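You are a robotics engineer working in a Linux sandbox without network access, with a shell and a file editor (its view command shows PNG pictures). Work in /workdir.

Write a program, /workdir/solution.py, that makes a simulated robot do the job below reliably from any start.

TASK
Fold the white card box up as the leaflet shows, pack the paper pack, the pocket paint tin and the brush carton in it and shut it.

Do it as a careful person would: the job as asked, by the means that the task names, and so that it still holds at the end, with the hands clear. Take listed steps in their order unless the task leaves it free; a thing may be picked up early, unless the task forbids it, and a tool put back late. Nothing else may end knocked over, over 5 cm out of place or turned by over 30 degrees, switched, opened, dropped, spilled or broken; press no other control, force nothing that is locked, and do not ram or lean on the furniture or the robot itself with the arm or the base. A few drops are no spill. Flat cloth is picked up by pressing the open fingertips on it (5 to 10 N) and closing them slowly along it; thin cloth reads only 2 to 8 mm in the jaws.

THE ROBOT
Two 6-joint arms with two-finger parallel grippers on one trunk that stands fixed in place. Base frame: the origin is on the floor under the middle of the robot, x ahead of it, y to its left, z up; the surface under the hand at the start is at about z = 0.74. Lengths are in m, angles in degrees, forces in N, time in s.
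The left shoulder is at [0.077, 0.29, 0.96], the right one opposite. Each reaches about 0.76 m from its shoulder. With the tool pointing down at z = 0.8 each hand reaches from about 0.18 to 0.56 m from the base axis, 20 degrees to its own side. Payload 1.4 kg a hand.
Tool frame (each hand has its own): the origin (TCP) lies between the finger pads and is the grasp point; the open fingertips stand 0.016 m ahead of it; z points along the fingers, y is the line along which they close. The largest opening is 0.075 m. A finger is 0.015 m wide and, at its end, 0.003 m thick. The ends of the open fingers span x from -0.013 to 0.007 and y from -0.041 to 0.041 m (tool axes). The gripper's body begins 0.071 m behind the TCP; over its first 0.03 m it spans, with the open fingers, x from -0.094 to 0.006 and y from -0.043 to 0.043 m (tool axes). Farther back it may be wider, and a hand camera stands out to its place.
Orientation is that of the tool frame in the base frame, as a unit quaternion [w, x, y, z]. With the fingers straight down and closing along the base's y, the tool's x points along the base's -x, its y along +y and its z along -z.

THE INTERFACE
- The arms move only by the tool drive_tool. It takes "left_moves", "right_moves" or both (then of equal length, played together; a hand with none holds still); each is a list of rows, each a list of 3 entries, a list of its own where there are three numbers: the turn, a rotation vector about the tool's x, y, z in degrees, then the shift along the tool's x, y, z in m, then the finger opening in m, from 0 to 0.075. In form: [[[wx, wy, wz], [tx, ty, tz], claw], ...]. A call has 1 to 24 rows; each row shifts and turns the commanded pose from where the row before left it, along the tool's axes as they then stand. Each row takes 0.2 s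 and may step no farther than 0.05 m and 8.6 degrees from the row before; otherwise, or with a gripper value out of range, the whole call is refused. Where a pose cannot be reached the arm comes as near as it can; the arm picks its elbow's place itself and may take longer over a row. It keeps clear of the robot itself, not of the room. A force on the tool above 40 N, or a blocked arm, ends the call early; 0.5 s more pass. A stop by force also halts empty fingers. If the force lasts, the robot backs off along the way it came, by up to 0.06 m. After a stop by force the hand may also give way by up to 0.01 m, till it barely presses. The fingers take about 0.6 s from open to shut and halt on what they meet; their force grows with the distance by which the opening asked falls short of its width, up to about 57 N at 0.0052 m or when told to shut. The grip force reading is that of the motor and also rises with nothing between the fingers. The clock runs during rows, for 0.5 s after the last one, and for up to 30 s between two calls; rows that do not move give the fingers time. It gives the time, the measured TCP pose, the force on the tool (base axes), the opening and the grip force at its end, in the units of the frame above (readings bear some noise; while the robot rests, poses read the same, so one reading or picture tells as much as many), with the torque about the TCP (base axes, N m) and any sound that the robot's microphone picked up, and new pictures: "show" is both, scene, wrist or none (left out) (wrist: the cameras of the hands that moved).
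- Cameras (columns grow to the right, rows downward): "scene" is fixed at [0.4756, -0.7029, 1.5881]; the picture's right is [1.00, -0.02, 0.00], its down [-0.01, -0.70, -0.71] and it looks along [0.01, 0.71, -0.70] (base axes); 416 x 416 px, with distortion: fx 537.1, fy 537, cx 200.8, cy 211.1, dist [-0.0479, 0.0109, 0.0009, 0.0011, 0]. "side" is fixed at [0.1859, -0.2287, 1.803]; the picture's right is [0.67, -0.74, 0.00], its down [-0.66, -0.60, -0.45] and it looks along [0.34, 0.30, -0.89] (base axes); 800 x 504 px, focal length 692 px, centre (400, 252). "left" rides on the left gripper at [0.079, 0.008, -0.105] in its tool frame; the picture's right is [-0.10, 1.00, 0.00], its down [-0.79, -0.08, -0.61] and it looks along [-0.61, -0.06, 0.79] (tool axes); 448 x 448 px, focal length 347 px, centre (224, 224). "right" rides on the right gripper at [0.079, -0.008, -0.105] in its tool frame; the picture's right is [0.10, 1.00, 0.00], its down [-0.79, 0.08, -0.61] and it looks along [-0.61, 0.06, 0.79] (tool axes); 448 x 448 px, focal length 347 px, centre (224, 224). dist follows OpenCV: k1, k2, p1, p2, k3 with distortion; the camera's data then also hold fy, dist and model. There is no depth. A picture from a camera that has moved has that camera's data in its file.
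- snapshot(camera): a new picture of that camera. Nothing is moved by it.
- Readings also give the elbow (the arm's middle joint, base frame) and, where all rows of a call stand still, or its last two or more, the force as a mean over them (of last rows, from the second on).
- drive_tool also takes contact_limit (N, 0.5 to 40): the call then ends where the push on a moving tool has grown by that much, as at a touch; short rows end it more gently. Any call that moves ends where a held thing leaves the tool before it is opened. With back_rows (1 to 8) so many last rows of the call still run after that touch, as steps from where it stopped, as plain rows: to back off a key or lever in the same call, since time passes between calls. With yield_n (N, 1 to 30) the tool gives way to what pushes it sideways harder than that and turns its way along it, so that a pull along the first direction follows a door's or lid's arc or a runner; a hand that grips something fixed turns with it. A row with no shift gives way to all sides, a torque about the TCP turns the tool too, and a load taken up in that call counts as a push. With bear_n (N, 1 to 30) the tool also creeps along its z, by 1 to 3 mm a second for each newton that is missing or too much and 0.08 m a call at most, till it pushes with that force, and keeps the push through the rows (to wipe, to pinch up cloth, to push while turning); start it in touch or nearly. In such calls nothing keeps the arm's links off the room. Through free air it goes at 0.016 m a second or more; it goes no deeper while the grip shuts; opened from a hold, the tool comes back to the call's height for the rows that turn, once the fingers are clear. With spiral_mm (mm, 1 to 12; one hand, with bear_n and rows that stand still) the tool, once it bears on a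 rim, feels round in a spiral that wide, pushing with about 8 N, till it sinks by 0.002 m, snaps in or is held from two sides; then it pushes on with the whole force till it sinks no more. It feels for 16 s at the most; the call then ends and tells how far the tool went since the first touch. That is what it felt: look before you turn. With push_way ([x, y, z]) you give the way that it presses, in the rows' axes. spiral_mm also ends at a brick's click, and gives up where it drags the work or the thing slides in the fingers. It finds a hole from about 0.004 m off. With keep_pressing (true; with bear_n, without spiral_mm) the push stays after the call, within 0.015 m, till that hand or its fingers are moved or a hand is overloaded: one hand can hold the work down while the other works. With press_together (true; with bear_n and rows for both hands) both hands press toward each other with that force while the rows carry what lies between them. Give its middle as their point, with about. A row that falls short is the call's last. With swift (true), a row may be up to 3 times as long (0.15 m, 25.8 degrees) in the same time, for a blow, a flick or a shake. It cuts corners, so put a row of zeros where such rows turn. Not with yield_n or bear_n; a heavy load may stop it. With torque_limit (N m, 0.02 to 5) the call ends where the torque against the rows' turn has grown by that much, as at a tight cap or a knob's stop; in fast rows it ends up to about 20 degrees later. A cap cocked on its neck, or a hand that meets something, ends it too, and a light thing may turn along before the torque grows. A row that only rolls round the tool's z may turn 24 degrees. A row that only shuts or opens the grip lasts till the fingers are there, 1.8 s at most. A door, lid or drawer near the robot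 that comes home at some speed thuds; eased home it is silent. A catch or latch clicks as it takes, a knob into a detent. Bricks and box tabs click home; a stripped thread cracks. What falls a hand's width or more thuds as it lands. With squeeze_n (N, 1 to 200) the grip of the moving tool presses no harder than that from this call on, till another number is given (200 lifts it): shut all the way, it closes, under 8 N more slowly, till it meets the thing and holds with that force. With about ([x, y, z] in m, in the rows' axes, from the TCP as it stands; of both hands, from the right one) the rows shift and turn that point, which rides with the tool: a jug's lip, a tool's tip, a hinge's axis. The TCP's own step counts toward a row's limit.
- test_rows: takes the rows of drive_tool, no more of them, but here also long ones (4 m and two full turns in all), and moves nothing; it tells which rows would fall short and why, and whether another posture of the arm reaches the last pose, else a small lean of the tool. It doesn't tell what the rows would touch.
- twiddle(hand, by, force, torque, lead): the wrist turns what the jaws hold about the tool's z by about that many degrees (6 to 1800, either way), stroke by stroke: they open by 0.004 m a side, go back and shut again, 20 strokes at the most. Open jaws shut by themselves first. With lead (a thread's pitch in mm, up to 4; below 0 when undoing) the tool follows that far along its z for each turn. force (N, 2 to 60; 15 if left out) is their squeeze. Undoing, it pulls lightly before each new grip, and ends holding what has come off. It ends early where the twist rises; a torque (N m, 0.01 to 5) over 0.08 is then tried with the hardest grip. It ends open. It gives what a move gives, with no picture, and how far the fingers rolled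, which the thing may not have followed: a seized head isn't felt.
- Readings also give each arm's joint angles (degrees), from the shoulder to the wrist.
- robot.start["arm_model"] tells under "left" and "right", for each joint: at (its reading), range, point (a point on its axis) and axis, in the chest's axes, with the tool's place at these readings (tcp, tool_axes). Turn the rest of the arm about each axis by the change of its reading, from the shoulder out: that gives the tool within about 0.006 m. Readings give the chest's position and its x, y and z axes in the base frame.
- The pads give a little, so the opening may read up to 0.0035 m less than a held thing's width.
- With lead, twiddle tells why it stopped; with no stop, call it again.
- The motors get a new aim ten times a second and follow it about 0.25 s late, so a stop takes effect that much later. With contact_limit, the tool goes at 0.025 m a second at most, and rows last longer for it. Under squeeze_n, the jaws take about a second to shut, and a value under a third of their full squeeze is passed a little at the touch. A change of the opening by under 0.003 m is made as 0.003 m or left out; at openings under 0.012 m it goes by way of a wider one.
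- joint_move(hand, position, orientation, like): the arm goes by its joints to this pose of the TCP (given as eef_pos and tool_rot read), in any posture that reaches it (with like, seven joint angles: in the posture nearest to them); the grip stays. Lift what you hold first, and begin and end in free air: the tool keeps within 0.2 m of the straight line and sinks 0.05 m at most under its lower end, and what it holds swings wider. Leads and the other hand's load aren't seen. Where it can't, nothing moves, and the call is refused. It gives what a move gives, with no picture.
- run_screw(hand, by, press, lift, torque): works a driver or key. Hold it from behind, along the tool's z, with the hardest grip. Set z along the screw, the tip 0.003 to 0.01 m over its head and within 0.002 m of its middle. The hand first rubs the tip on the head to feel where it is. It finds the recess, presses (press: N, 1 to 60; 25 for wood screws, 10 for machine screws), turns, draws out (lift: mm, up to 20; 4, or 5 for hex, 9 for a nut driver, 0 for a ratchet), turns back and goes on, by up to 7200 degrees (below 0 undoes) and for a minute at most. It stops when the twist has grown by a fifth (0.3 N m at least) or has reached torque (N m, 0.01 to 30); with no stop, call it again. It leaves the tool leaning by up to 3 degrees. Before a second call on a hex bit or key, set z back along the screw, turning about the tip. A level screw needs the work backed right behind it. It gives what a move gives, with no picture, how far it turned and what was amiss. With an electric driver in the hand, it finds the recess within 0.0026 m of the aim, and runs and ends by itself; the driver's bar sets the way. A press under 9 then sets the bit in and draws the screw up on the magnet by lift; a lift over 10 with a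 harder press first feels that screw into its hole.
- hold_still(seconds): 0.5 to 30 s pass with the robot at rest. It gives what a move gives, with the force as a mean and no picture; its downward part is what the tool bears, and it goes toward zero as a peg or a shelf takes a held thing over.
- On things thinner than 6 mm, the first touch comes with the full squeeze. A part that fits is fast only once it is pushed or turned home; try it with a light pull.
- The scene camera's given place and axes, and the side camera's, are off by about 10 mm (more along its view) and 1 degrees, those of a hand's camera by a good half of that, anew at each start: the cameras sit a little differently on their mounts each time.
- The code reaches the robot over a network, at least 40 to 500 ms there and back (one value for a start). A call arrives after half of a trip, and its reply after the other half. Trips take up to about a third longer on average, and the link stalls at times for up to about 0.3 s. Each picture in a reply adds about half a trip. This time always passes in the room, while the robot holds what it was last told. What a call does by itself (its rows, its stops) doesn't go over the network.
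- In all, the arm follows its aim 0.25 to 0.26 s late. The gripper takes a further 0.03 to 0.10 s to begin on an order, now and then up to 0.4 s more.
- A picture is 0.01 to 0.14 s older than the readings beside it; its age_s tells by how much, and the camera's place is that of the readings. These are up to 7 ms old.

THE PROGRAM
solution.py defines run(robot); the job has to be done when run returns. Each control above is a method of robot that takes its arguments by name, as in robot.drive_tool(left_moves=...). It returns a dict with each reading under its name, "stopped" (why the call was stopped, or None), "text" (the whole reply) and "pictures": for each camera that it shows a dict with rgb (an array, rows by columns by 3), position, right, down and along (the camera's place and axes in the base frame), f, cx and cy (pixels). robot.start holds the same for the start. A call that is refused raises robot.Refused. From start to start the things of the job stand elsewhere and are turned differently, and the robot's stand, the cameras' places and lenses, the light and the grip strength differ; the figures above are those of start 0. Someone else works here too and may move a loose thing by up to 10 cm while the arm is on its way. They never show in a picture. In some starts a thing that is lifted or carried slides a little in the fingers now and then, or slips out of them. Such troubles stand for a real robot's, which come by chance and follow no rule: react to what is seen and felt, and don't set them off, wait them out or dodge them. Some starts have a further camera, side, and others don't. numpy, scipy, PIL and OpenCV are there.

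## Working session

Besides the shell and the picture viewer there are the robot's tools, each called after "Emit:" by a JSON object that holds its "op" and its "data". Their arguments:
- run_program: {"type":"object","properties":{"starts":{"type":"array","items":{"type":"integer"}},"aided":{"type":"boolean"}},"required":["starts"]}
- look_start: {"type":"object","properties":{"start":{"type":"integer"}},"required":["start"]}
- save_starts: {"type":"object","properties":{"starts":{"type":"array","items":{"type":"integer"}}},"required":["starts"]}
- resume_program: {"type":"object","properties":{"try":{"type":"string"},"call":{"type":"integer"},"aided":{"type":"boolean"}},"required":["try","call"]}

Start 0 reads:
time: 0.0
left_eef_pos: [0.311, 0.1203, 0.9918]
left_tool_rot: [0.001, 0.002, 1.0, -0.006]
left_ft_force: [-0.2, -0.1, -0.3]
left_wrist_torque: [0.04, 0.03, 0.01]
left_grip_width: 0.075
left_grip_force: 0.1
left_joint angles: [31.1, 15.9, 0.0, 83.8, 80.0, 89.5, 30.9]
left_elbow: [0.1392, 0.252, 1.2139]
right_eef_pos: [0.263, -0.4648, 0.9989]
right_tool_rot: [-0.002, 0.003, 1.0, -0.002]
right_ft_force: [0.6, 0.4, -0.2]
right_wrist_torque: [0.0, -0.01, 0.02]
right_grip_width: 0.075
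right_grip_force: 0.1
right_joint angles: [-33.6, 5.5, 0.0, 94.5, 80.0, 90.2, -33.3]
right_elbow: [0.098, -0.3248, 1.2232]
chest position: [-0.0001, 0.0, 0.96]
chest axes: [[1.0, 0.0004, 0.0], [-0.0004, 1.0, 0.0], [0.0, 0.0, 1.0]]
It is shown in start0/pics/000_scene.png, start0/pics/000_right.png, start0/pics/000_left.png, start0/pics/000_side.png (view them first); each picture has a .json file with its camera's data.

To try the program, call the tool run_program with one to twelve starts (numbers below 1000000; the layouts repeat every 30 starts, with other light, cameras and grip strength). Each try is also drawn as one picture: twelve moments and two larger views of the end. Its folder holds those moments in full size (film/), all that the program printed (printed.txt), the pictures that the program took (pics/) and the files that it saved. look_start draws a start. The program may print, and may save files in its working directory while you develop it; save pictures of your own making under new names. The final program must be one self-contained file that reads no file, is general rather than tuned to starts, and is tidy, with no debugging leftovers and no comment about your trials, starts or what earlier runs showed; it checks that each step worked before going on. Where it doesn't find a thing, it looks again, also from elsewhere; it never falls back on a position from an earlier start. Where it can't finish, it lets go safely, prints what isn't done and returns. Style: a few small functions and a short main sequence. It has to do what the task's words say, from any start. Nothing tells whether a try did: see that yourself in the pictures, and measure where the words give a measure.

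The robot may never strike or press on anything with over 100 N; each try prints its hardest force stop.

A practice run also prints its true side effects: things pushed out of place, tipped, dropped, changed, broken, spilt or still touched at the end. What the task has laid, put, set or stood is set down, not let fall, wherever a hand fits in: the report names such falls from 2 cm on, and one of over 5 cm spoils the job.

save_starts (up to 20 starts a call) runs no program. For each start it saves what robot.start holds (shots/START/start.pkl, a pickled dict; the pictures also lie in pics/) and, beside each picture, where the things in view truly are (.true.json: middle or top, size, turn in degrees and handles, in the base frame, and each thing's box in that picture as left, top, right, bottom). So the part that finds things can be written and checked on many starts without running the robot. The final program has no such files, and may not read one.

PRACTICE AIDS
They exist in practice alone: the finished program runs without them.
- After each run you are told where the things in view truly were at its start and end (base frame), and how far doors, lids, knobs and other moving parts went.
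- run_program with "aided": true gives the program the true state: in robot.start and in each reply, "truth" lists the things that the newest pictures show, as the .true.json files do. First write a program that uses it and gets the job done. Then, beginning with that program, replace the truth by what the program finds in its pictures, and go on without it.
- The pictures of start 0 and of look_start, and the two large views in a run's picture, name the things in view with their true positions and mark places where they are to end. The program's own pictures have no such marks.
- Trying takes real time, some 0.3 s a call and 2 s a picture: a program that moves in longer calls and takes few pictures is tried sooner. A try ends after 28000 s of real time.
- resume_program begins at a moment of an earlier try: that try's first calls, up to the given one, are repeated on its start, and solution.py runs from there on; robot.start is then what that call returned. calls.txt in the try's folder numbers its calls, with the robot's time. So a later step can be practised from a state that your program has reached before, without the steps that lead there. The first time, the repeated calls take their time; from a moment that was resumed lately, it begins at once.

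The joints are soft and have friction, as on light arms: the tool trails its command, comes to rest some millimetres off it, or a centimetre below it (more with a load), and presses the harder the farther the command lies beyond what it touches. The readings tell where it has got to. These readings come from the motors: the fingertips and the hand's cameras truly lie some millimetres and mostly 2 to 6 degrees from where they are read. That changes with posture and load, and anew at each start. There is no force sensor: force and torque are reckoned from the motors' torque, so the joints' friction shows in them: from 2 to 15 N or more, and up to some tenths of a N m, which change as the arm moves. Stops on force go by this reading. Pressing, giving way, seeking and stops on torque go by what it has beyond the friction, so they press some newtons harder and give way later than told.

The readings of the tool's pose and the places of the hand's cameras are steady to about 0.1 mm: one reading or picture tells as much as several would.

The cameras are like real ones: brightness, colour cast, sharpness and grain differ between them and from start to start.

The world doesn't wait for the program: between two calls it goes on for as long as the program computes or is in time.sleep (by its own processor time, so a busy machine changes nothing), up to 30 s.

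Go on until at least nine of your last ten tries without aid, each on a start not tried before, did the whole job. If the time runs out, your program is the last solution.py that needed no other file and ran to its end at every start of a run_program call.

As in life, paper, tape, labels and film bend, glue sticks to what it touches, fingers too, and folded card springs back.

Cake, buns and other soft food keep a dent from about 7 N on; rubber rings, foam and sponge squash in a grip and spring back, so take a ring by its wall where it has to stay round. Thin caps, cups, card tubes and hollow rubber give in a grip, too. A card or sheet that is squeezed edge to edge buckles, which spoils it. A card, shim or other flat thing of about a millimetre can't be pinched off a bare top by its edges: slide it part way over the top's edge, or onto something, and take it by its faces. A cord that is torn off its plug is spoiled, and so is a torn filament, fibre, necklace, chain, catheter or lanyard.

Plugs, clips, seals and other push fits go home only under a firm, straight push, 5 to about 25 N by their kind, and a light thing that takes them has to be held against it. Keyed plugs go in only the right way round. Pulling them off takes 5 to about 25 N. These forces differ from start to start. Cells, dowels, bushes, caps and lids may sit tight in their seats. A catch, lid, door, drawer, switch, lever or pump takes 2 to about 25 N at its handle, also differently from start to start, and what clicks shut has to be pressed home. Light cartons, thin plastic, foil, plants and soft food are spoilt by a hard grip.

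```bash
cd /workdir; ls -laR . | head -60; for f in start0/pics/*.json; do echo $f; cat $f; echo; done; nproc; free -g; python3 -c "import cv2, scipy, numpy; print(cv2.__version__, scipy.__version__, numpy.__version__)"; pip list 2>/dev/null
```

```text
.:
total 16
drwxr-xr-x  4 agent agent 4096 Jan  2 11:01 .
drwxr-xr-x 22 root  root  4096 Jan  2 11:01 ..
drwxr-xr-x  2 agent agent 4096 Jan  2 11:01 pics
drwxr-xr-x  3 agent agent 4096 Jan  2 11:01 start0

./pics:
total 8
drwxr-xr-x 2 agent agent 4096 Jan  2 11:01 .
drwxr-xr-x 4 agent agent 4096 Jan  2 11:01 ..

./start0:
total 12
drwxr-xr-x 3 agent agent 4096 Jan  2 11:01 .
drwxr-xr-x 4 agent agent 4096 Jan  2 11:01 ..
drwxr-xr-x 2 agent agent 4096 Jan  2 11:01 pics

./start0/pics:
total 1364
drwxr-xr-x 2 agent agent   4096 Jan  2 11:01 .
drwxr-xr-x 3 agent agent   4096 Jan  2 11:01 ..
-rw-r--r-- 1 agent agent    196 Jan  1  1970 000_left.json
-rw-r--r-- 1 agent agent 269462 Jan  1  1970 000_left.png
-rw-r--r-- 1 agent agent    199 Jan  1  1970 000_right.json
-rw-r--r-- 1 agent agent 242972 Jan  1  1970 000_right.png
-rw-r--r-- 1 agent agent    277 Jan  1  1970 000_scene.json
-rw-r--r-- 1 agent agent 259780 Jan  1  1970 000_scene.png
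-rw-r--r-- 1 agent agent    197 Jan  1  1970 000_side.json
-rw-r--r-- 1 agent agent 590390 Jan  1  1970 000_side.png
start0/pics/000_left.json
{"position": [0.2317, 0.1287, 1.0964], "right": [0.1005, 0.9949, -0.0106], "down": [0.7868, -0.073, 0.6129], "along": [0.609, -0.07, -0.7901], "f": 346.7, "cx": 224.0, "cy": 224.0, "age_s": 0.029}
start0/pics/000_right.json
{"position": [0.1851, -0.4707, 1.104], "right": [-0.0929, 0.9957, -0.0012], "down": [0.7901, 0.0743, 0.6084], "along": [0.6059, 0.0556, -0.7936], "f": 346.7, "cx": 224.0, "cy": 224.0, "age_s": 0.047}
start0/pics/000_scene.json
{"position": [0.4756, -0.7029, 1.5881], "right": [0.9998, -0.0189, 0.0], "down": [-0.0133, -0.7024, -0.7117], "along": [0.0134, 0.7115, -0.7025], "f": 537.1, "cx": 200.8, "cy": 211.1, "fy": 537.0, "dist": [-0.0479, 0.0109, 0.0009, 0.0011, 0], "model": "radial", "age_s": 0.021}
start0/pics/000_side.json
{"position": [0.1859, -0.2287, 1.803], "right": [0.6684, -0.7438, 0.0], "down": [-0.6625, -0.5954, -0.4545], "along": [0.338, 0.3038, -0.8908], "f": 692.4, "cx": 400.0, "cy": 252.0, "age_s": 0.045}
2
               total        used        free      shared  buff/cache   available
Mem:               3           0           3           0           0           3
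Swap:              0           0           0
4.12.0 1.16.1 2.3.5
```

View /workdir/start0/pics/000_scene.png

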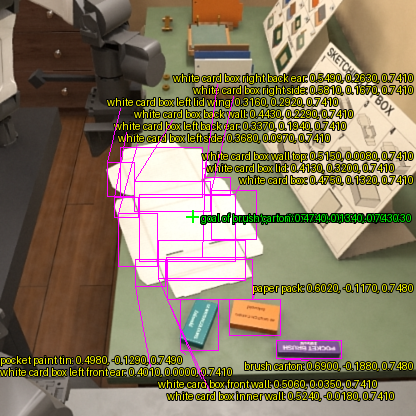

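View /workdir/start0/pics/000_side.png

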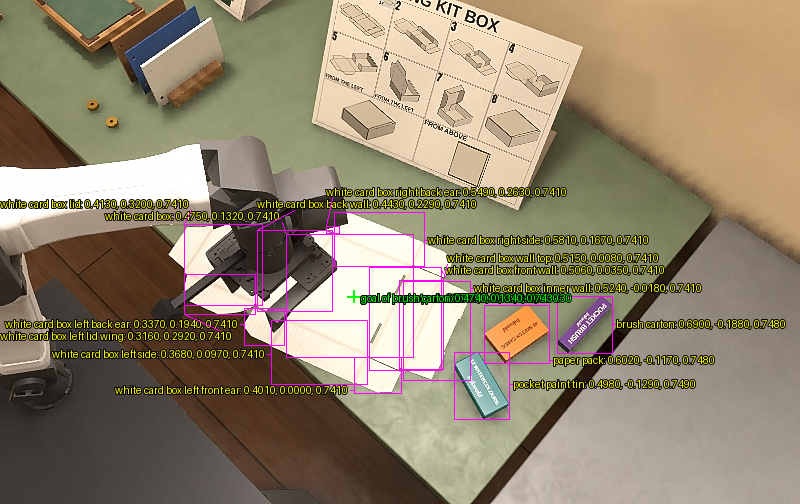

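View /workdir/start0/pics/000_left.png

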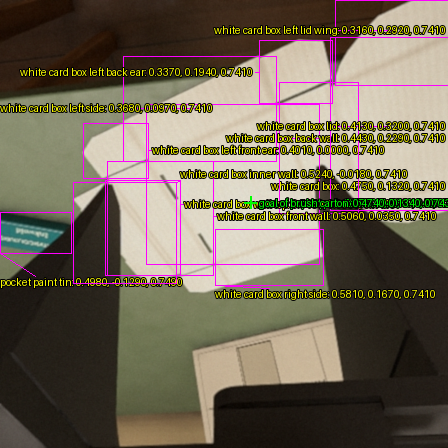

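View /workdir/start0/pics/000_right.png

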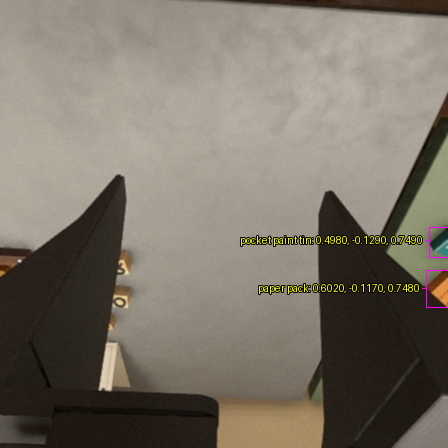

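Emit:
{"op": "save_starts", "data": {"starts": [0,1,2,3,4,5,6,7,8,9,10,11,12,13,14,15,16,17,18,19]}}

```text
shots/0: start.pkl, pics/000_scene.true.json, pics/000_right.true.json, pics/000_left.true.json, pics/000_side.true.json
shots/1: start.pkl, pics/000_scene.true.json, pics/000_right.true.json, pics/000_left.true.json, pics/000_side.true.json
shots/2: start.pkl, pics/000_scene.true.json, pics/000_right.true.json, pics/000_left.true.json, pics/000_side.true.json
shots/3: start.pkl, pics/000_scene.true.json, pics/000_right.true.json, pics/000_left.true.json, pics/000_side.true.json
shots/4: start.pkl, pics/000_scene.true.json, pics/000_right.true.json, pics/000_left.true.json, pics/000_side.true.json
shots/5: start.pkl, pics/000_scene.true.json, pics/000_right.true.json, pics/000_left.true.json, pics/000_side.true.json
shots/6: start.pkl, pics/000_scene.true.json, pics/000_right.true.json, pics/000_left.true.json, pics/000_side.true.json
shots/7: start.pkl, pics/000_scene.true.json, pics/000_right.true.json, pics/000_left.true.json, pics/000_side.true.json
shots/8: start.pkl, pics/000_scene.true.json, pics/000_right.true.json, pics/000_left.true.json, pics/000_side.true.json
shots/9: start.pkl, pics/000_scene.true.json, pics/000_right.true.json, pics/000_left.true.json, pics/000_side.true.json
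shots/10: start.pkl, pics/000_scene.true.json, pics/000_right.true.json, pics/000_left.true.json, pics/000_side.true.json
shots/11: start.pkl, pics/000_scene.true.json, pics/000_right.true.json, pics/000_left.true.json, pics/000_side.true.json
shots/12: start.pkl, pics/000_scene.true.json, pics/000_right.true.json, pics/000_left.true.json, pics/000_side.true.json
shots/13: start.pkl, pics/000_scene.true.json, pics/000_right.true.json, pics/000_left.true.json, pics/000_side.true.json
shots/14: start.pkl, pics/000_scene.true.json, pics/000_right.true.json, pics/000_left.true.json, pics/000_side.true.json
shots/15: start.pkl, pics/000_scene.true.json, pics/000_right.true.json, pics/000_left.true.json, pics/000_side.true.json
shots/16: start.pkl, pics/000_scene.true.json, pics/000_right.true.json, pics/000_left.true.json, pics/000_side.true.json
shots/17: start.pkl, pics/000_scene.true.json, pics/000_right.true.json, pics/000_left.true.json, pics/000_side.true.json
shots/18: start.pkl, pics/000_scene.true.json, pics/000_right.true.json, pics/000_left.true.json, pics/000_side.true.json
shots/19: start.pkl, pics/000_scene.true.json, pics/000_right.true.json, pics/000_left.true.json, pics/000_side.true.json
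```

Emit:
{"op": "save_starts", "data": {"starts": [20,21,22,23,24,25,26,27,28,29]}}

```text
shots/20: start.pkl, pics/000_scene.true.json, pics/000_right.true.json, pics/000_left.true.json, pics/000_side.true.json
shots/21: start.pkl, pics/000_scene.true.json, pics/000_right.true.json, pics/000_left.true.json, pics/000_side.true.json
shots/22: start.pkl, pics/000_scene.true.json, pics/000_right.true.json, pics/000_left.true.json, pics/000_side.true.json
shots/23: start.pkl, pics/000_scene.true.json, pics/000_right.true.json, pics/000_left.true.json, pics/000_side.true.json
shots/24: start.pkl, pics/000_scene.true.json, pics/000_right.true.json, pics/000_left.true.json, pics/000_side.true.json
shots/25: start.pkl, pics/000_scene.true.json, pics/000_right.true.json, pics/000_left.true.json, pics/000_side.true.json
shots/26: start.pkl, pics/000_scene.true.json, pics/000_right.true.json, pics/000_left.true.json, pics/000_side.true.json
shots/27: start.pkl, pics/000_scene.true.json, pics/000_right.true.json, pics/000_left.true.json, pics/000_side.true.json
shots/28: start.pkl, pics/000_scene.true.json, pics/000_right.true.json, pics/000_left.true.json, pics/000_side.true.json
shots/29: start.pkl, pics/000_scene.true.json, pics/000_right.true.json, pics/000_left.true.json, pics/000_side.true.json
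```

```bash
cd /workdir; ls -R shots/0; cat shots/0/pics/000_side.true.json; python3 -c "
import pickle
s=pickle.load(open('shots/0/start.pkl','rb'))
for k,v in s.items():
    if k=='pictures':
        for c,p in v.items(): print(c,{a:(b if a!='rgb' else b.shape) for a,b in p.items()})
    else: print(k,v)
"
```

```text
shots/0:
pics
start.pkl

shots/0/pics:
000_left.json
000_left.png
000_left.true.json
000_right.json
000_right.png
000_right.true.json
000_scene.json
000_scene.png
000_scene.true.json
000_side.json
000_side.png
000_side.true.json
{"time_s": 0.0, "things": [{"name": "white card box", "centre": [0.475, 0.132, 0.741], "size": [0.173, 0.153, 0.003], "yaw": 18.0, "tilt": 0, "foot_top_z": [0.74, 0.743], "box": [286, 234, 413, 357]}, {"name": "paper pack", "centre": [0.602, -0.117, 0.748], "size": [0.088, 0.055, 0.016], "yaw": 168.0, "tilt": 0, "foot_top_z": [0.74, 0.756], "box": [484, 305, 549, 363]}, {"name": "white card box inside", "top": [0.474, 0.134, 0.743], "size": [0.146, 0.116], "yaw": 18.0}, {"name": "pocket paint tin", "centre": [0.498, -0.129, 0.749], "size": [0.095, 0.045, 0.018], "yaw": -110.0, "tilt": 0, "foot_top_z": [0.74, 0.758], "box": [454, 352, 509, 419]}, {"name": "brush carton", "centre": [0.69, -0.188, 0.748], "size": [0.11, 0.024, 0.017], "yaw": 177.0, "tilt": 0, "foot_top_z": [0.74, 0.757], "box": [557, 296, 612, 353]}, {"name": "white card box left side", "centre": [0.368, 0.097, 0.741], "moves": "turns", "axis": [-0.31, 0.95, 0.0], "pivot": [0.392, 0.105, 0.741], "now": 0.0, "shut_open": [90.0, 0.0], "box": [271, 320, 367, 384]}, {"name": "white card box left back ear", "centre": [0.337, 0.194, 0.741], "handles": [[0.34, 0.217, 0.741]], "moves": "turns", "axis": [0.95, 0.31, 0.0], "pivot": [0.345, 0.167, 0.741], "now": 0.0, "shut_open":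 [90.0, 0.0], "box": [244, 308, 284, 345]}, {"name": "white card box left front ear", "centre": [0.401, 0.0, 0.741], "handles": [[0.417, -0.018, 0.741]], "moves": "turns", "axis": [-0.95, -0.31, 0.0], "pivot": [0.391, 0.028, 0.741], "now": -0.0, "shut_open": [90.0, 0.0], "box": [354, 357, 401, 393]}, {"name": "white card box back wall", "centre": [0.443, 0.229, 0.741], "moves": "turns", "axis": [0.95, 0.31, 0.0], "pivot": [0.451, 0.205, 0.741], "now": -0.0, "shut_open": [90.0, 0.0], "box": [257, 230, 332, 311]}, {"name": "white card box left lid wing", "centre": [0.316, 0.292, 0.741], "handles": [[0.298, 0.298, 0.741]], "moves": "turns", "axis": [-0.31, 0.95, 0.0], "pivot": [0.335, 0.295, 0.741], "now": 0.0, "shut_open": [90.0, 0.0], "box": [184, 274, 255, 314]}, {"name": "white card box front wall", "centre": [0.506, 0.035, 0.741], "moves": "turns", "axis": [-0.95, -0.31, 0.0], "pivot": [0.498, 0.059, 0.741], "now": -0.0, "shut_open": [90.0, 0.0], "box": [369, 267, 441, 370]}, {"name": "white card box lid", "centre": [0.413, 0.32, 0.741], "moves": "turns", "axis": [0.95, 0.31, 0.0], "pivot": [0.435, 0.252, 0.741], "now": -0.0, "shut_open": [90.0, 0.0], "box": [184, 224, 262, 305]}, {"name": "white card box wall top", "centre": [0.515, 0.008, 0.741], "moves": "turns", "axis": [-0.95, -0.31, 0.0], "pivot": [0.514, 0.012, 0.741], "now": -0.0, "shut_open": [90.0, 0.0], "box": [399, 280, 443, 369]}, {"name": "white card box inner wall", "centre": [0.524, -0.018, 0.741], "handles": [[0.529, -0.034, 0.741]], "moves": "turns", "axis": [-0.95, -0.31, 0.0], "pivot": [0.516, 0.005, 0.741], "now": -0.0, "shut_open": [90.0, 0.0], "box": [403, 281, 470, 380]}, {"name": "white card box right side", "centre": [0.581, 0.167, 0.741], "moves": "turns", "axis": [0.31, -0.95, 0.0], "pivot":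 [0.557, 0.159, 0.741], "now": -0.0, "shut_open": [90.0, 0.0], "box": [334, 212, 424, 266]}, {"name": "white card box right back ear", "centre": [0.549, 0.263, 0.741], "handles": [[0.538, 0.282, 0.741]], "moves": "turns", "axis": [0.95, 0.31, 0.0], "pivot": [0.558, 0.237, 0.741], "now": 0.0, "shut_open": [90.0, 0.0], "box": [326, 226, 339, 233]}]}stopped None
text time: 0.0
left_eef_pos: [0.311, 0.1203, 0.9918]
left_tool_rot: [0.001, 0.002, 1.0, -0.006]
left_ft_force: [-0.2, -0.1, -0.3]
left_wrist_torque: [0.04, 0.03, 0.01]
left_grip_width: 0.075
left_grip_force: 0.1
left_joint angles: [31.1, 15.9, 0.0, 83.8, 80.0, 89.5, 30.9]
left_elbow: [0.1392, 0.252, 1.2139]
right_eef_pos: [0.263, -0.4648, 0.9989]
right_tool_rot: [-0.002, 0.003, 1.0, -0.002]
right_ft_force: [0.6, 0.4, -0.2]
right_wrist_torque: [0.0, -0.01, 0.02]
right_grip_width: 0.075
right_grip_force: 0.1
right_joint angles: [-33.6, 5.5, 0.0, 94.5, 80.0, 90.2, -33.3]
right_elbow: [0.098, -0.3248, 1.2232]
chest position: [-0.0001, 0.0, 0.96]
chest axes: [[1.0, 0.0004, 0.0], [-0.0004, 1.0, 0.0], [0.0, 0.0, 1.0]]
time 0.0
left_eef_pos [0.311, 0.1203, 0.9918]
left_tool_rot [0.001, 0.002, 1.0, -0.006]
left_ft_force [-0.2, -0.1, -0.3]
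left_wrist_torque [0.04, 0.03, 0.01]
left_grip_width 0.075
left_grip_force 0.1
left_joint angles [31.1, 15.9, 0.0, 83.8, 80.0, 89.5, 30.9]
left_elbow [0.1392, 0.252, 1.2139]
right_eef_pos [0.263, -0.4648, 0.9989]
right_tool_rot [-0.002, 0.003, 1.0, -0.002]
right_ft_force [0.6, 0.4, -0.2]
right_wrist_torque [0.0, -0.01, 0.02]
right_grip_width 0.075
right_grip_force 0.1
right_joint angles [-33.6, 5.5, 0.0, 94.5, 80.0, 90.2, -33.3]
right_elbow [0.098, -0.3248, 1.2232]
chest position [-0.0001, 0.0, 0.96]
chest axes [[1.0, 0.0004, 0.0], [-0.0004, 1.0, 0.0], [0.0, 0.0, 1.0]]
scene {'position': array([ 0.4756, -0.7029,  1.5881]), 'right': array([ 0.9998, -0.0189,  0.    ]), 'down': array([-0.0133, -0.7024, -0.7117]), 'along': array([ 0.0134,  0.7115, -0.7025]), 'f': 537.1, 'cx': 200.8, 'cy': 211.1, 'fy': 537.0, 'dist': array([-0.0479,  0.0109,  0.0009,  0.0011,  0.    ]), 'model': 'radial', 'age_s': 0.021, 'rgb': (416, 416, 3)}
right {'position': array([ 0.1851, -0.4707,  1.104 ]), 'right': array([-0.0929,  0.9957, -0.0012]), 'down': array([0.7901, 0.0743, 0.6084]), 'along': array([ 0.6059,  0.0556, -0.7936]), 'f': 346.7, 'cx': 224.0, 'cy': 224.0, 'age_s': 0.047, 'rgb': (448, 448, 3)}
left {'position': array([0.2317, 0.1287, 1.0964]), 'right': array([ 0.1005,  0.9949, -0.0106]), 'down': array([ 0.7868, -0.073 ,  0.6129]), 'along': array([ 0.609 , -0.07  , -0.7901]), 'f': 346.7, 'cx': 224.0, 'cy': 224.0, 'age_s': 0.029, 'rgb': (448, 448, 3)}
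side {'position': array([ 0.1859, -0.2287,  1.803 ]), 'right': array([ 0.6684, -0.7438,  0.    ]), 'down': array([-0.6625, -0.5954, -0.4545]), 'along': array([ 0.338 ,  0.3038, -0.8908]), 'f': 692.4, 'cx': 400.0, 'cy': 252.0, 'age_s': 0.045, 'rgb': (504, 800, 3)}
arm_model {'left': {'at': [31.13, 15.86, 0.0, 83.76, 79.95, 89.46, 30.93], 'range': [[-148.0, 173.0], [-88.0, 118.0], [0.0, 0.0], [2.0, 175.0], [-88.0, 88.0], [2.0, 178.0], [-118.0, 118.0]], 'point': [[0.06, 0.3, -0.0409], [0.0771, 0.2896, 0.0], [0.0771, 0.2896, 0.0], [0.1389, 0.2523, 0.2539], [0.3542, 0.1223, 0.2721], [0.3885, 0.1016, 0.1984], [0.3548, 0.1216, 0.1628]], 'axis': [[0.0, 0.0, -1.0], [0.517, 0.856, 0.0], [0.0, 0.0, 0.0], [0.517, 0.856, 0.0], [0.517, 0.856, 0.0], [0.856, -0.517, 0.0073], [-0.0014, 0.0118, 0.9999]], 'slides': [False, False, False, False, False, False, False], 'tcp': [0.3109, 0.1202, 0.0318], 'tool_axes': [[-1.0, 0.0035, -0.0015], [0.0036, 0.9999, -0.0118], [0.0014, -0.0118, -0.9999]]}, 'right': {'at': [-33.63, 5.54, 0.0, 94.54, 79.98, 90.23, -33.32], 'range': [[-148.0, 173.0], [-88.0, 118.0], [0.0, 0.0], [2.0, 175.0], [-88.0, 88.0], [2.0, 178.0], [-118.0, 118.0]], 'point': [[0.06, -0.3, -0.0409], [0.0767, -0.3111, 0.0], [0.0767, -0.3111, 0.0], [0.0979, -0.3252, 0.2628], [0.3075, -0.4646, 0.279], [0.3403, -0.4864, 0.2049], [0.3073, -0.4646, 0.1697]], 'axis': [[0.0, 0.0, 1.0], [0.5538, 0.8326, 0.0], [0.0, 0.0, 0.0], [0.5538, 0.8326, 0.0], [0.5538, 0.8326, 0.0], [-0.8326, 0.5538, 0.0011], [-0.0031, -0.0027, -1.0]], 'slides': [False, False, False, False, False, False, False], 'tcp': [0.2629, -0.4648, 0.0388], 'tool_axes': [[-1.0, 0.0054, 0.0031], [0.0054, 1.0, -0.0027], [-0.0031, -0.0027, -1.0]]}}
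```

```bash
cd /workdir; mkdir -p v; cat > mont.py <<'E'
import sys,cv2,numpy as np
def mont(files,out,cols,scale=1.0,labels=None):
    ims=[cv2.imread(f) if isinstance(f,str) else f for f in files]
    ims=[i if i is not None else np.zeros((10,10,3),np.uint8) for i in ims]
    ims=[cv2.resize(i,None,fx=scale,fy=scale,interpolation=cv2.INTER_CUBIC if scale>1 else cv2.INTER_AREA) for i in ims]
    h=max(i.shape[0] for i in ims);w=max(i.shape[1] for i in ims)
    rows=(len(ims)+cols-1)//cols
    M=np.zeros((rows*h,cols*w,3),np.uint8)
    for k,i in enumerate(ims):
        r,c=divmod(k,cols);M[r*h:r*h+i.shape[0],c*w:c*w+i.shape[1]]=i
        if labels: cv2.putText(M,str(labels[k]),(c*w+4,r*h+16),0,0.55,(0,255,255),2)
    cv2.imwrite(out,M)
if __name__=='__main__':
    out,cols,scale=sys.argv[1],int(sys.argv[2]),float(sys.argv[3])
    fs=sys.argv[4:]
    mont(fs,out,cols,scale,[f.split('/')[-1][:-4] for f in fs])
E
python3 -c "
from mont import *
mont(['shots/%d/pics/000_scene.png'%i for i in range(15)],'v/a.png',5,0.9,list(range(15)))
mont(['shots/%d/pics/000_scene.png'%i for i in range(15,30)],'v/b.png',5,0.9,list(range(15,30)))
im=cv2.imread('shots/0/pics/000_side.png')
cv2.imwrite('v/c.png',cv2.resize(im[0:230,290:600],None,fx=4,fy=4,interpolation=cv2.INTER_CUBIC))
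"
python3 - <<'E'
import json,pickle,os
for i in range(30):
    s=pickle.load(open(f'/workdir/shots/{i}/start.pkl','rb'))
    T={}
    for c in s['pictures']:
        for t in json.load(open(f'/workdir/shots/{i}/pics/000_{c}.true.json'))['things']: T[t['name']]=t
    print(i,list(s['pictures']),s['pictures']['scene']['position'],s['chest position'])
    for n in ['white card box','paper pack','pocket paint tin','brush carton']:
        t=T.get(n)
        if t: print('    ',n,t['centre'],t['size'],t['yaw'])
    print('    ',[n for n in T if not n.startswith('white card box') and n not in ['paper pack','pocket paint tin','brush carton']])
E
```

```text
0 ['scene', 'right', 'left', 'side'] [ 0.4756 -0.7029  1.5881] [-0.0001, 0.0, 0.96]
     white card box [0.475, 0.132, 0.741] [0.173, 0.153, 0.003] 18.0
     paper pack [0.602, -0.117, 0.748] [0.088, 0.055, 0.016] 168.0
     pocket paint tin [0.498, -0.129, 0.749] [0.095, 0.045, 0.018] -110.0
     brush carton [0.69, -0.188, 0.748] [0.11, 0.024, 0.017] 177.0
     []
1 ['scene', 'right', 'left', 'side'] [0.1086 0.9324 1.7681] [0.0003, 0.0, 0.9599]
     white card box [0.436, 0.172, 0.741] [0.173, 0.153, 0.003] 2.0
     paper pack [0.46, -0.147, 0.748] [0.088, 0.055, 0.016] -83.0
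     pocket paint tin [0.348, -0.154, 0.749] [0.095, 0.045, 0.018] -93.0
     brush carton [0.58, -0.144, 0.748] [0.11, 0.024, 0.017] 17.0
     []
2 ['scene', 'right', 'left', 'side'] [ 0.1999 -0.5371  1.6823] [-0.0001, -0.0001, 0.9598]
     white card box [0.55, 0.294, 0.741] [0.173, 0.153, 0.003] 35.0
     paper pack [0.544, -0.012, 0.748] [0.088, 0.055, 0.016] -94.0
     pocket paint tin [0.433, 0.028, 0.749] [0.095, 0.045, 0.018] 117.0
     brush carton [0.703, -0.062, 0.748] [0.11, 0.024, 0.017] 9.0
     []
3 ['scene', 'right', 'left', 'side'] [ 0.1413 -0.5328  1.7139] [-0.0001, 0.0, 0.96]
     white card box [0.448, 0.217, 0.741] [0.173, 0.153, 0.003] 25.0
     paper pack [0.453, -0.08, 0.748] [0.088, 0.055, 0.016] 85.0
     pocket paint tin [0.339, -0.091, 0.749] [0.095, 0.045, 0.018] -176.0
     brush carton [0.568, -0.048, 0.748] [0.11, 0.024, 0.017] 17.0
     []
4 ['scene', 'right', 'left', 'side'] [0.1218 0.8056 1.4076] [0.0001, -0.0, 0.9601]
     white card box [0.435, 0.203, 0.741] [0.173, 0.153, 0.003] 10.0
     paper pack [0.315, -0.061, 0.748] [0.088, 0.055, 0.016] -128.0
     pocket paint tin [0.247, -0.206, 0.749] [0.095, 0.045, 0.018] -55.0
     brush carton [0.45, -0.212, 0.748] [0.11, 0.024, 0.017] -170.0
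     []
5 ['scene', 'right', 'left', 'side'] [0.0694 1.0958 1.6124] [-0.0001, -0.0001, 0.9598]
     white card box [0.391, 0.192, 0.741] [0.173, 0.153, 0.003] 7.0
     paper pack [0.422, -0.097, 0.748] [0.088, 0.055, 0.016] 174.0
     pocket paint tin [0.295, -0.016, 0.749] [0.095, 0.045, 0.018] -99.0
     brush carton [0.48, -0.009, 0.748] [0.11, 0.024, 0.017] 22.0
     []
6 ['scene', 'right', 'left', 'side'] [ 0.5874 -0.5133  1.4994] [0.0002, -0.0001, 0.96]
     white card box [0.404, 0.084, 0.741] [0.173, 0.153, 0.003] 2.0
     paper pack [0.381, -0.217, 0.748] [0.088, 0.055, 0.016] 167.0
     pocket paint tin [0.246, -0.172, 0.749] [0.095, 0.045, 0.018] -12.0
     brush carton [0.505, -0.221, 0.748] [0.11, 0.024, 0.017] 44.0
     []
7 ['scene', 'right', 'left', 'side'] [0.0649 0.7572 1.3747] [-0.0001, 0.0, 0.9599]
     white card box [0.442, 0.291, 0.741] [0.173, 0.153, 0.003] 141.0
     paper pack [0.483, -0.062, 0.748] [0.088, 0.055, 0.016] 162.0
     pocket paint tin [0.327, -0.148, 0.749] [0.095, 0.045, 0.018] 128.0
     brush carton [0.609, -0.11, 0.748] [0.11, 0.024, 0.017] 85.0
     []
8 ['scene', 'right', 'left', 'side'] [ 0.2253 -0.5573  1.6404] [0.0002, 0.0001, 0.9602]
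     white card box [0.443, 0.182, 0.741] [0.173, 0.153, 0.003] 10.0
     paper pack [0.426, -0.094, 0.748] [0.088, 0.055, 0.016] -82.0
     pocket paint tin [0.323, -0.041, 0.749] [0.095, 0.045, 0.018] -122.0
     brush carton [0.584, -0.065, 0.748] [0.11, 0.024, 0.017] 116.0
     []
9 ['scene', 'right', 'left', 'side'] [0.1816 0.7255 1.5768] [-0.0001, 0.0, 0.9598]
     white card box [0.425, 0.239, 0.741] [0.173, 0.153, 0.003] 24.0
     paper pack [0.473, -0.033, 0.748] [0.088, 0.055, 0.016] -101.0
     pocket paint tin [0.459, -0.133, 0.749] [0.095, 0.045, 0.018] -178.0
     brush carton [0.588, -0.001, 0.748] [0.11, 0.024, 0.017] 91.0
     []
10 ['scene', 'right', 'left', 'side'] [ 0.1455 -0.442   1.6895] [0.0, 0.0, 0.96]
     white card box [0.391, 0.192, 0.741] [0.173, 0.153, 0.003] -25.0
     paper pack [0.427, -0.098, 0.748] [0.088, 0.055, 0.016] -151.0
     pocket paint tin [0.3, -0.127, 0.749] [0.095, 0.045, 0.018] -124.0
     brush carton [0.561, -0.11, 0.748] [0.11, 0.024, 0.017] 144.0
     []
11 ['scene', 'right', 'left', 'side'] [0.193  0.6204 1.5867] [-0.0001, 0.0001, 0.9599]
     white card box [0.421, 0.153, 0.741] [0.173, 0.153, 0.003] -10.0
     paper pack [0.46, -0.205, 0.748] [0.088, 0.055, 0.016] 109.0
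     pocket paint tin [0.306, -0.154, 0.749] [0.095, 0.045, 0.018] -74.0
     brush carton [0.62, -0.094, 0.748] [0.11, 0.024, 0.017] 22.0
     []
12 ['scene', 'right', 'left', 'side'] [0.106  0.6063 1.5647] [-0.0001, 0.0001, 0.96]
     white card box [0.342, 0.115, 0.741] [0.173, 0.153, 0.003] -3.0
     paper pack [0.318, -0.156, 0.748] [0.088, 0.055, 0.016] 8.0
     pocket paint tin [0.545, -0.07, 0.749] [0.095, 0.045, 0.018] -37.0
     brush carton [0.427, -0.21, 0.748] [0.11, 0.024, 0.017] 120.0
     []
13 ['scene', 'right', 'left', 'side'] [-0.039   1.1273  1.4816] [-0.0001, -0.0001, 0.9601]
     white card box [0.427, 0.237, 0.741] [0.173, 0.153, 0.003] -1.0
     paper pack [0.522, -0.031, 0.748] [0.088, 0.055, 0.016] 60.0
     pocket paint tin [0.375, -0.078, 0.749] [0.095, 0.045, 0.018] -45.0
     brush carton [0.656, -0.029, 0.748] [0.11, 0.024, 0.017] 82.0
     []
14 ['scene', 'right', 'left', 'side'] [0.7019 0.598  1.5558] [-0.0, 0.0, 0.96]
     white card box [0.503, 0.072, 0.741] [0.173, 0.153, 0.003] 23.0
     paper pack [0.725, -0.119, 0.748] [0.088, 0.055, 0.016] -118.0
     pocket paint tin [0.46, -0.169, 0.749] [0.095, 0.045, 0.018] 161.0
     brush carton [0.605, -0.227, 0.748] [0.11, 0.024, 0.017] 26.0
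     []
15 ['scene', 'right', 'left', 'side'] [0.1455 1.2602 2.0916] [-0.0001, -0.0001, 0.96]
     white card box [0.421, 0.216, 0.741] [0.173, 0.153, 0.003] 12.0
     paper pack [0.533, -0.023, 0.748] [0.088, 0.055, 0.016] 111.0
     pocket paint tin [0.349, -0.106, 0.749] [0.095, 0.045, 0.018] 116.0
     brush carton [0.568, -0.179, 0.748] [0.11, 0.024, 0.017] -114.0
     []
16 ['scene', 'right', 'left', 'side'] [-0.1657 -0.3149  1.6214] [0.0001, 0.0001, 0.9599]
     white card box [0.461, 0.295, 0.741] [0.173, 0.153, 0.003] -6.0
     paper pack [0.568, 0.052, 0.748] [0.088, 0.055, 0.016] 112.0
     pocket paint tin [0.41, -0.063, 0.749] [0.095, 0.045, 0.018] 175.0
     brush carton [0.525, -0.169, 0.748] [0.11, 0.024, 0.017] -87.0
     []
17 ['scene', 'right', 'left', 'side'] [0.2252 0.8095 1.4925] [0.0002, -0.0, 0.9599]
     white card box [0.52, 0.152, 0.741] [0.173, 0.153, 0.003] 15.0
     paper pack [0.694, -0.084, 0.748] [0.088, 0.055, 0.016] -22.0
     pocket paint tin [0.362, -0.04, 0.749] [0.095, 0.045, 0.018] 110.0
     brush carton [0.5, -0.109, 0.748] [0.11, 0.024, 0.017] -145.0
     []
18 ['scene', 'right', 'left', 'side'] [0.3221 1.1269 1.5466] [0.0, 0.0, 0.9601]
     white card box [0.425, 0.082, 0.741] [0.173, 0.153, 0.003] 0.0
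     paper pack [0.293, -0.107, 0.748] [0.088, 0.055, 0.016] 147.0
     pocket paint tin [0.311, -0.221, 0.749] [0.095, 0.045, 0.018] -162.0
     brush carton [0.585, -0.137, 0.748] [0.11, 0.024, 0.017] -134.0
     []
19 ['scene', 'right', 'left', 'side'] [ 0.3746 -0.6003  1.638 ] [-0.0001, -0.0002, 0.9599]
     white card box [0.344, 0.161, 0.741] [0.173, 0.153, 0.003] 6.0
     paper pack [0.638, -0.14, 0.748] [0.088, 0.055, 0.016] -94.0
     pocket paint tin [0.47, -0.087, 0.749] [0.095, 0.045, 0.018] -112.0
     brush carton [0.314, -0.107, 0.748] [0.11, 0.024, 0.017] 122.0
     []
20 ['scene', 'right', 'left', 'side'] [0.3162 0.7645 1.9098] [-0.0, -0.0, 0.9599]
     white card box [0.508, 0.093, 0.741] [0.173, 0.153, 0.003] 24.0
     paper pack [0.612, -0.276, 0.748] [0.088, 0.055, 0.016] -148.0
     pocket paint tin [0.476, -0.137, 0.749] [0.095, 0.045, 0.018] 144.0
     brush carton [0.649, -0.147, 0.748] [0.11, 0.024, 0.017] 102.0
     []
21 ['scene', 'right', 'left', 'side'] [0.2374 0.7546 1.4193] [0.0001, 0.0, 0.9599]
     white card box [0.487, 0.139, 0.741] [0.173, 0.153, 0.003] -24.0
     paper pack [0.445, -0.105, 0.748] [0.088, 0.055, 0.016] -115.0
     pocket paint tin [0.484, -0.224, 0.749] [0.095, 0.045, 0.018] -152.0
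     brush carton [0.341, -0.138, 0.748] [0.11, 0.024, 0.017] 56.0
     []
22 ['scene', 'right', 'left', 'side'] [0.1842 0.6165 1.457 ] [-0.0, 0.0001, 0.96]
     white card box [0.505, 0.028, 0.741] [0.173, 0.153, 0.003] 20.0
     paper pack [0.567, -0.235, 0.748] [0.088, 0.055, 0.016] -63.0
     pocket paint tin [0.429, -0.227, 0.749] [0.095, 0.045, 0.018] 159.0
     brush carton [0.698, -0.277, 0.748] [0.11, 0.024, 0.017] 180.0
     []
23 ['scene', 'right', 'left', 'side'] [0.1532 0.6156 1.5451] [-0.0, -0.0001, 0.9601]
     white card box [0.468, 0.126, 0.741] [0.173, 0.153, 0.003] -13.0
     paper pack [0.417, -0.144, 0.748] [0.088, 0.055, 0.016] -81.0
     pocket paint tin [0.304, -0.169, 0.749] [0.095, 0.045, 0.018] -117.0
     brush carton [0.553, -0.114, 0.748] [0.11, 0.024, 0.017] -78.0
     []
24 ['scene', 'right', 'left', 'side'] [0.1371 0.6739 1.4685] [-0.0001, -0.0001, 0.9599]
     white card box [0.546, 0.135, 0.741] [0.173, 0.153, 0.003] 18.0
     paper pack [0.465, -0.123, 0.748] [0.088, 0.055, 0.016] 62.0
     pocket paint tin [0.41, -0.244, 0.749] [0.095, 0.045, 0.018] 6.0
     brush carton [0.727, -0.155, 0.748] [0.11, 0.024, 0.017] -144.0
     []
25 ['scene', 'right', 'left', 'side'] [0.3991 0.6543 1.6314] [0.0001, 0.0, 0.96]
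     white card box [0.542, 0.153, 0.741] [0.173, 0.153, 0.003] 38.0
     paper pack [0.565, -0.253, 0.748] [0.088, 0.055, 0.016] -2.0
     pocket paint tin [0.426, -0.149, 0.749] [0.095, 0.045, 0.018] 88.0
     brush carton [0.58, -0.134, 0.748] [0.11, 0.024, 0.017] 121.0
     []
26 ['scene', 'right', 'left', 'side'] [0.036  1.0335 1.7973] [-0.0001, -0.0, 0.9599]
     white card box [0.495, 0.257, 0.741] [0.173, 0.153, 0.003] 9.0
     paper pack [0.432, -0.096, 0.748] [0.088, 0.055, 0.016] -76.0
     pocket paint tin [0.322, -0.067, 0.749] [0.095, 0.045, 0.018] 36.0
     brush carton [0.595, -0.096, 0.748] [0.11, 0.024, 0.017] -162.0
     []
27 ['scene', 'right', 'left', 'side'] [0.0946 1.0654 1.5407] [0.0001, -0.0, 0.9598]
     white card box [0.498, 0.18, 0.741] [0.173, 0.153, 0.003] -33.0
     paper pack [0.5, -0.081, 0.748] [0.088, 0.055, 0.016] -116.0
     pocket paint tin [0.673, -0.099, 0.749] [0.095, 0.045, 0.018] -93.0
     brush carton [0.771, -0.177, 0.748] [0.11, 0.024, 0.017] 28.0
     []
28 ['scene', 'right', 'left', 'side'] [0.1531 0.6487 1.5568] [0.0001, 0.0, 0.9601]
     white card box [0.457, 0.154, 0.741] [0.173, 0.153, 0.003] 5.0
     paper pack [0.413, -0.107, 0.748] [0.088, 0.055, 0.016] -107.0
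     pocket paint tin [0.316, -0.038, 0.749] [0.095, 0.045, 0.018] -77.0
     brush carton [0.527, -0.089, 0.748] [0.11, 0.024, 0.017] -153.0
     []
29 ['scene', 'right', 'left', 'side'] [-0.1468  1.0905  1.5079] [-0.0002, -0.0002, 0.9601]
     white card box [0.401, 0.173, 0.741] [0.173, 0.153, 0.003] 13.0
     paper pack [0.446, -0.106, 0.748] [0.088, 0.055, 0.016] 167.0
     pocket paint tin [0.3, -0.116, 0.749] [0.095, 0.045, 0.018] -1.0
     brush carton [0.646, -0.085, 0.748] [0.11, 0.024, 0.017] -82.0
     []
```

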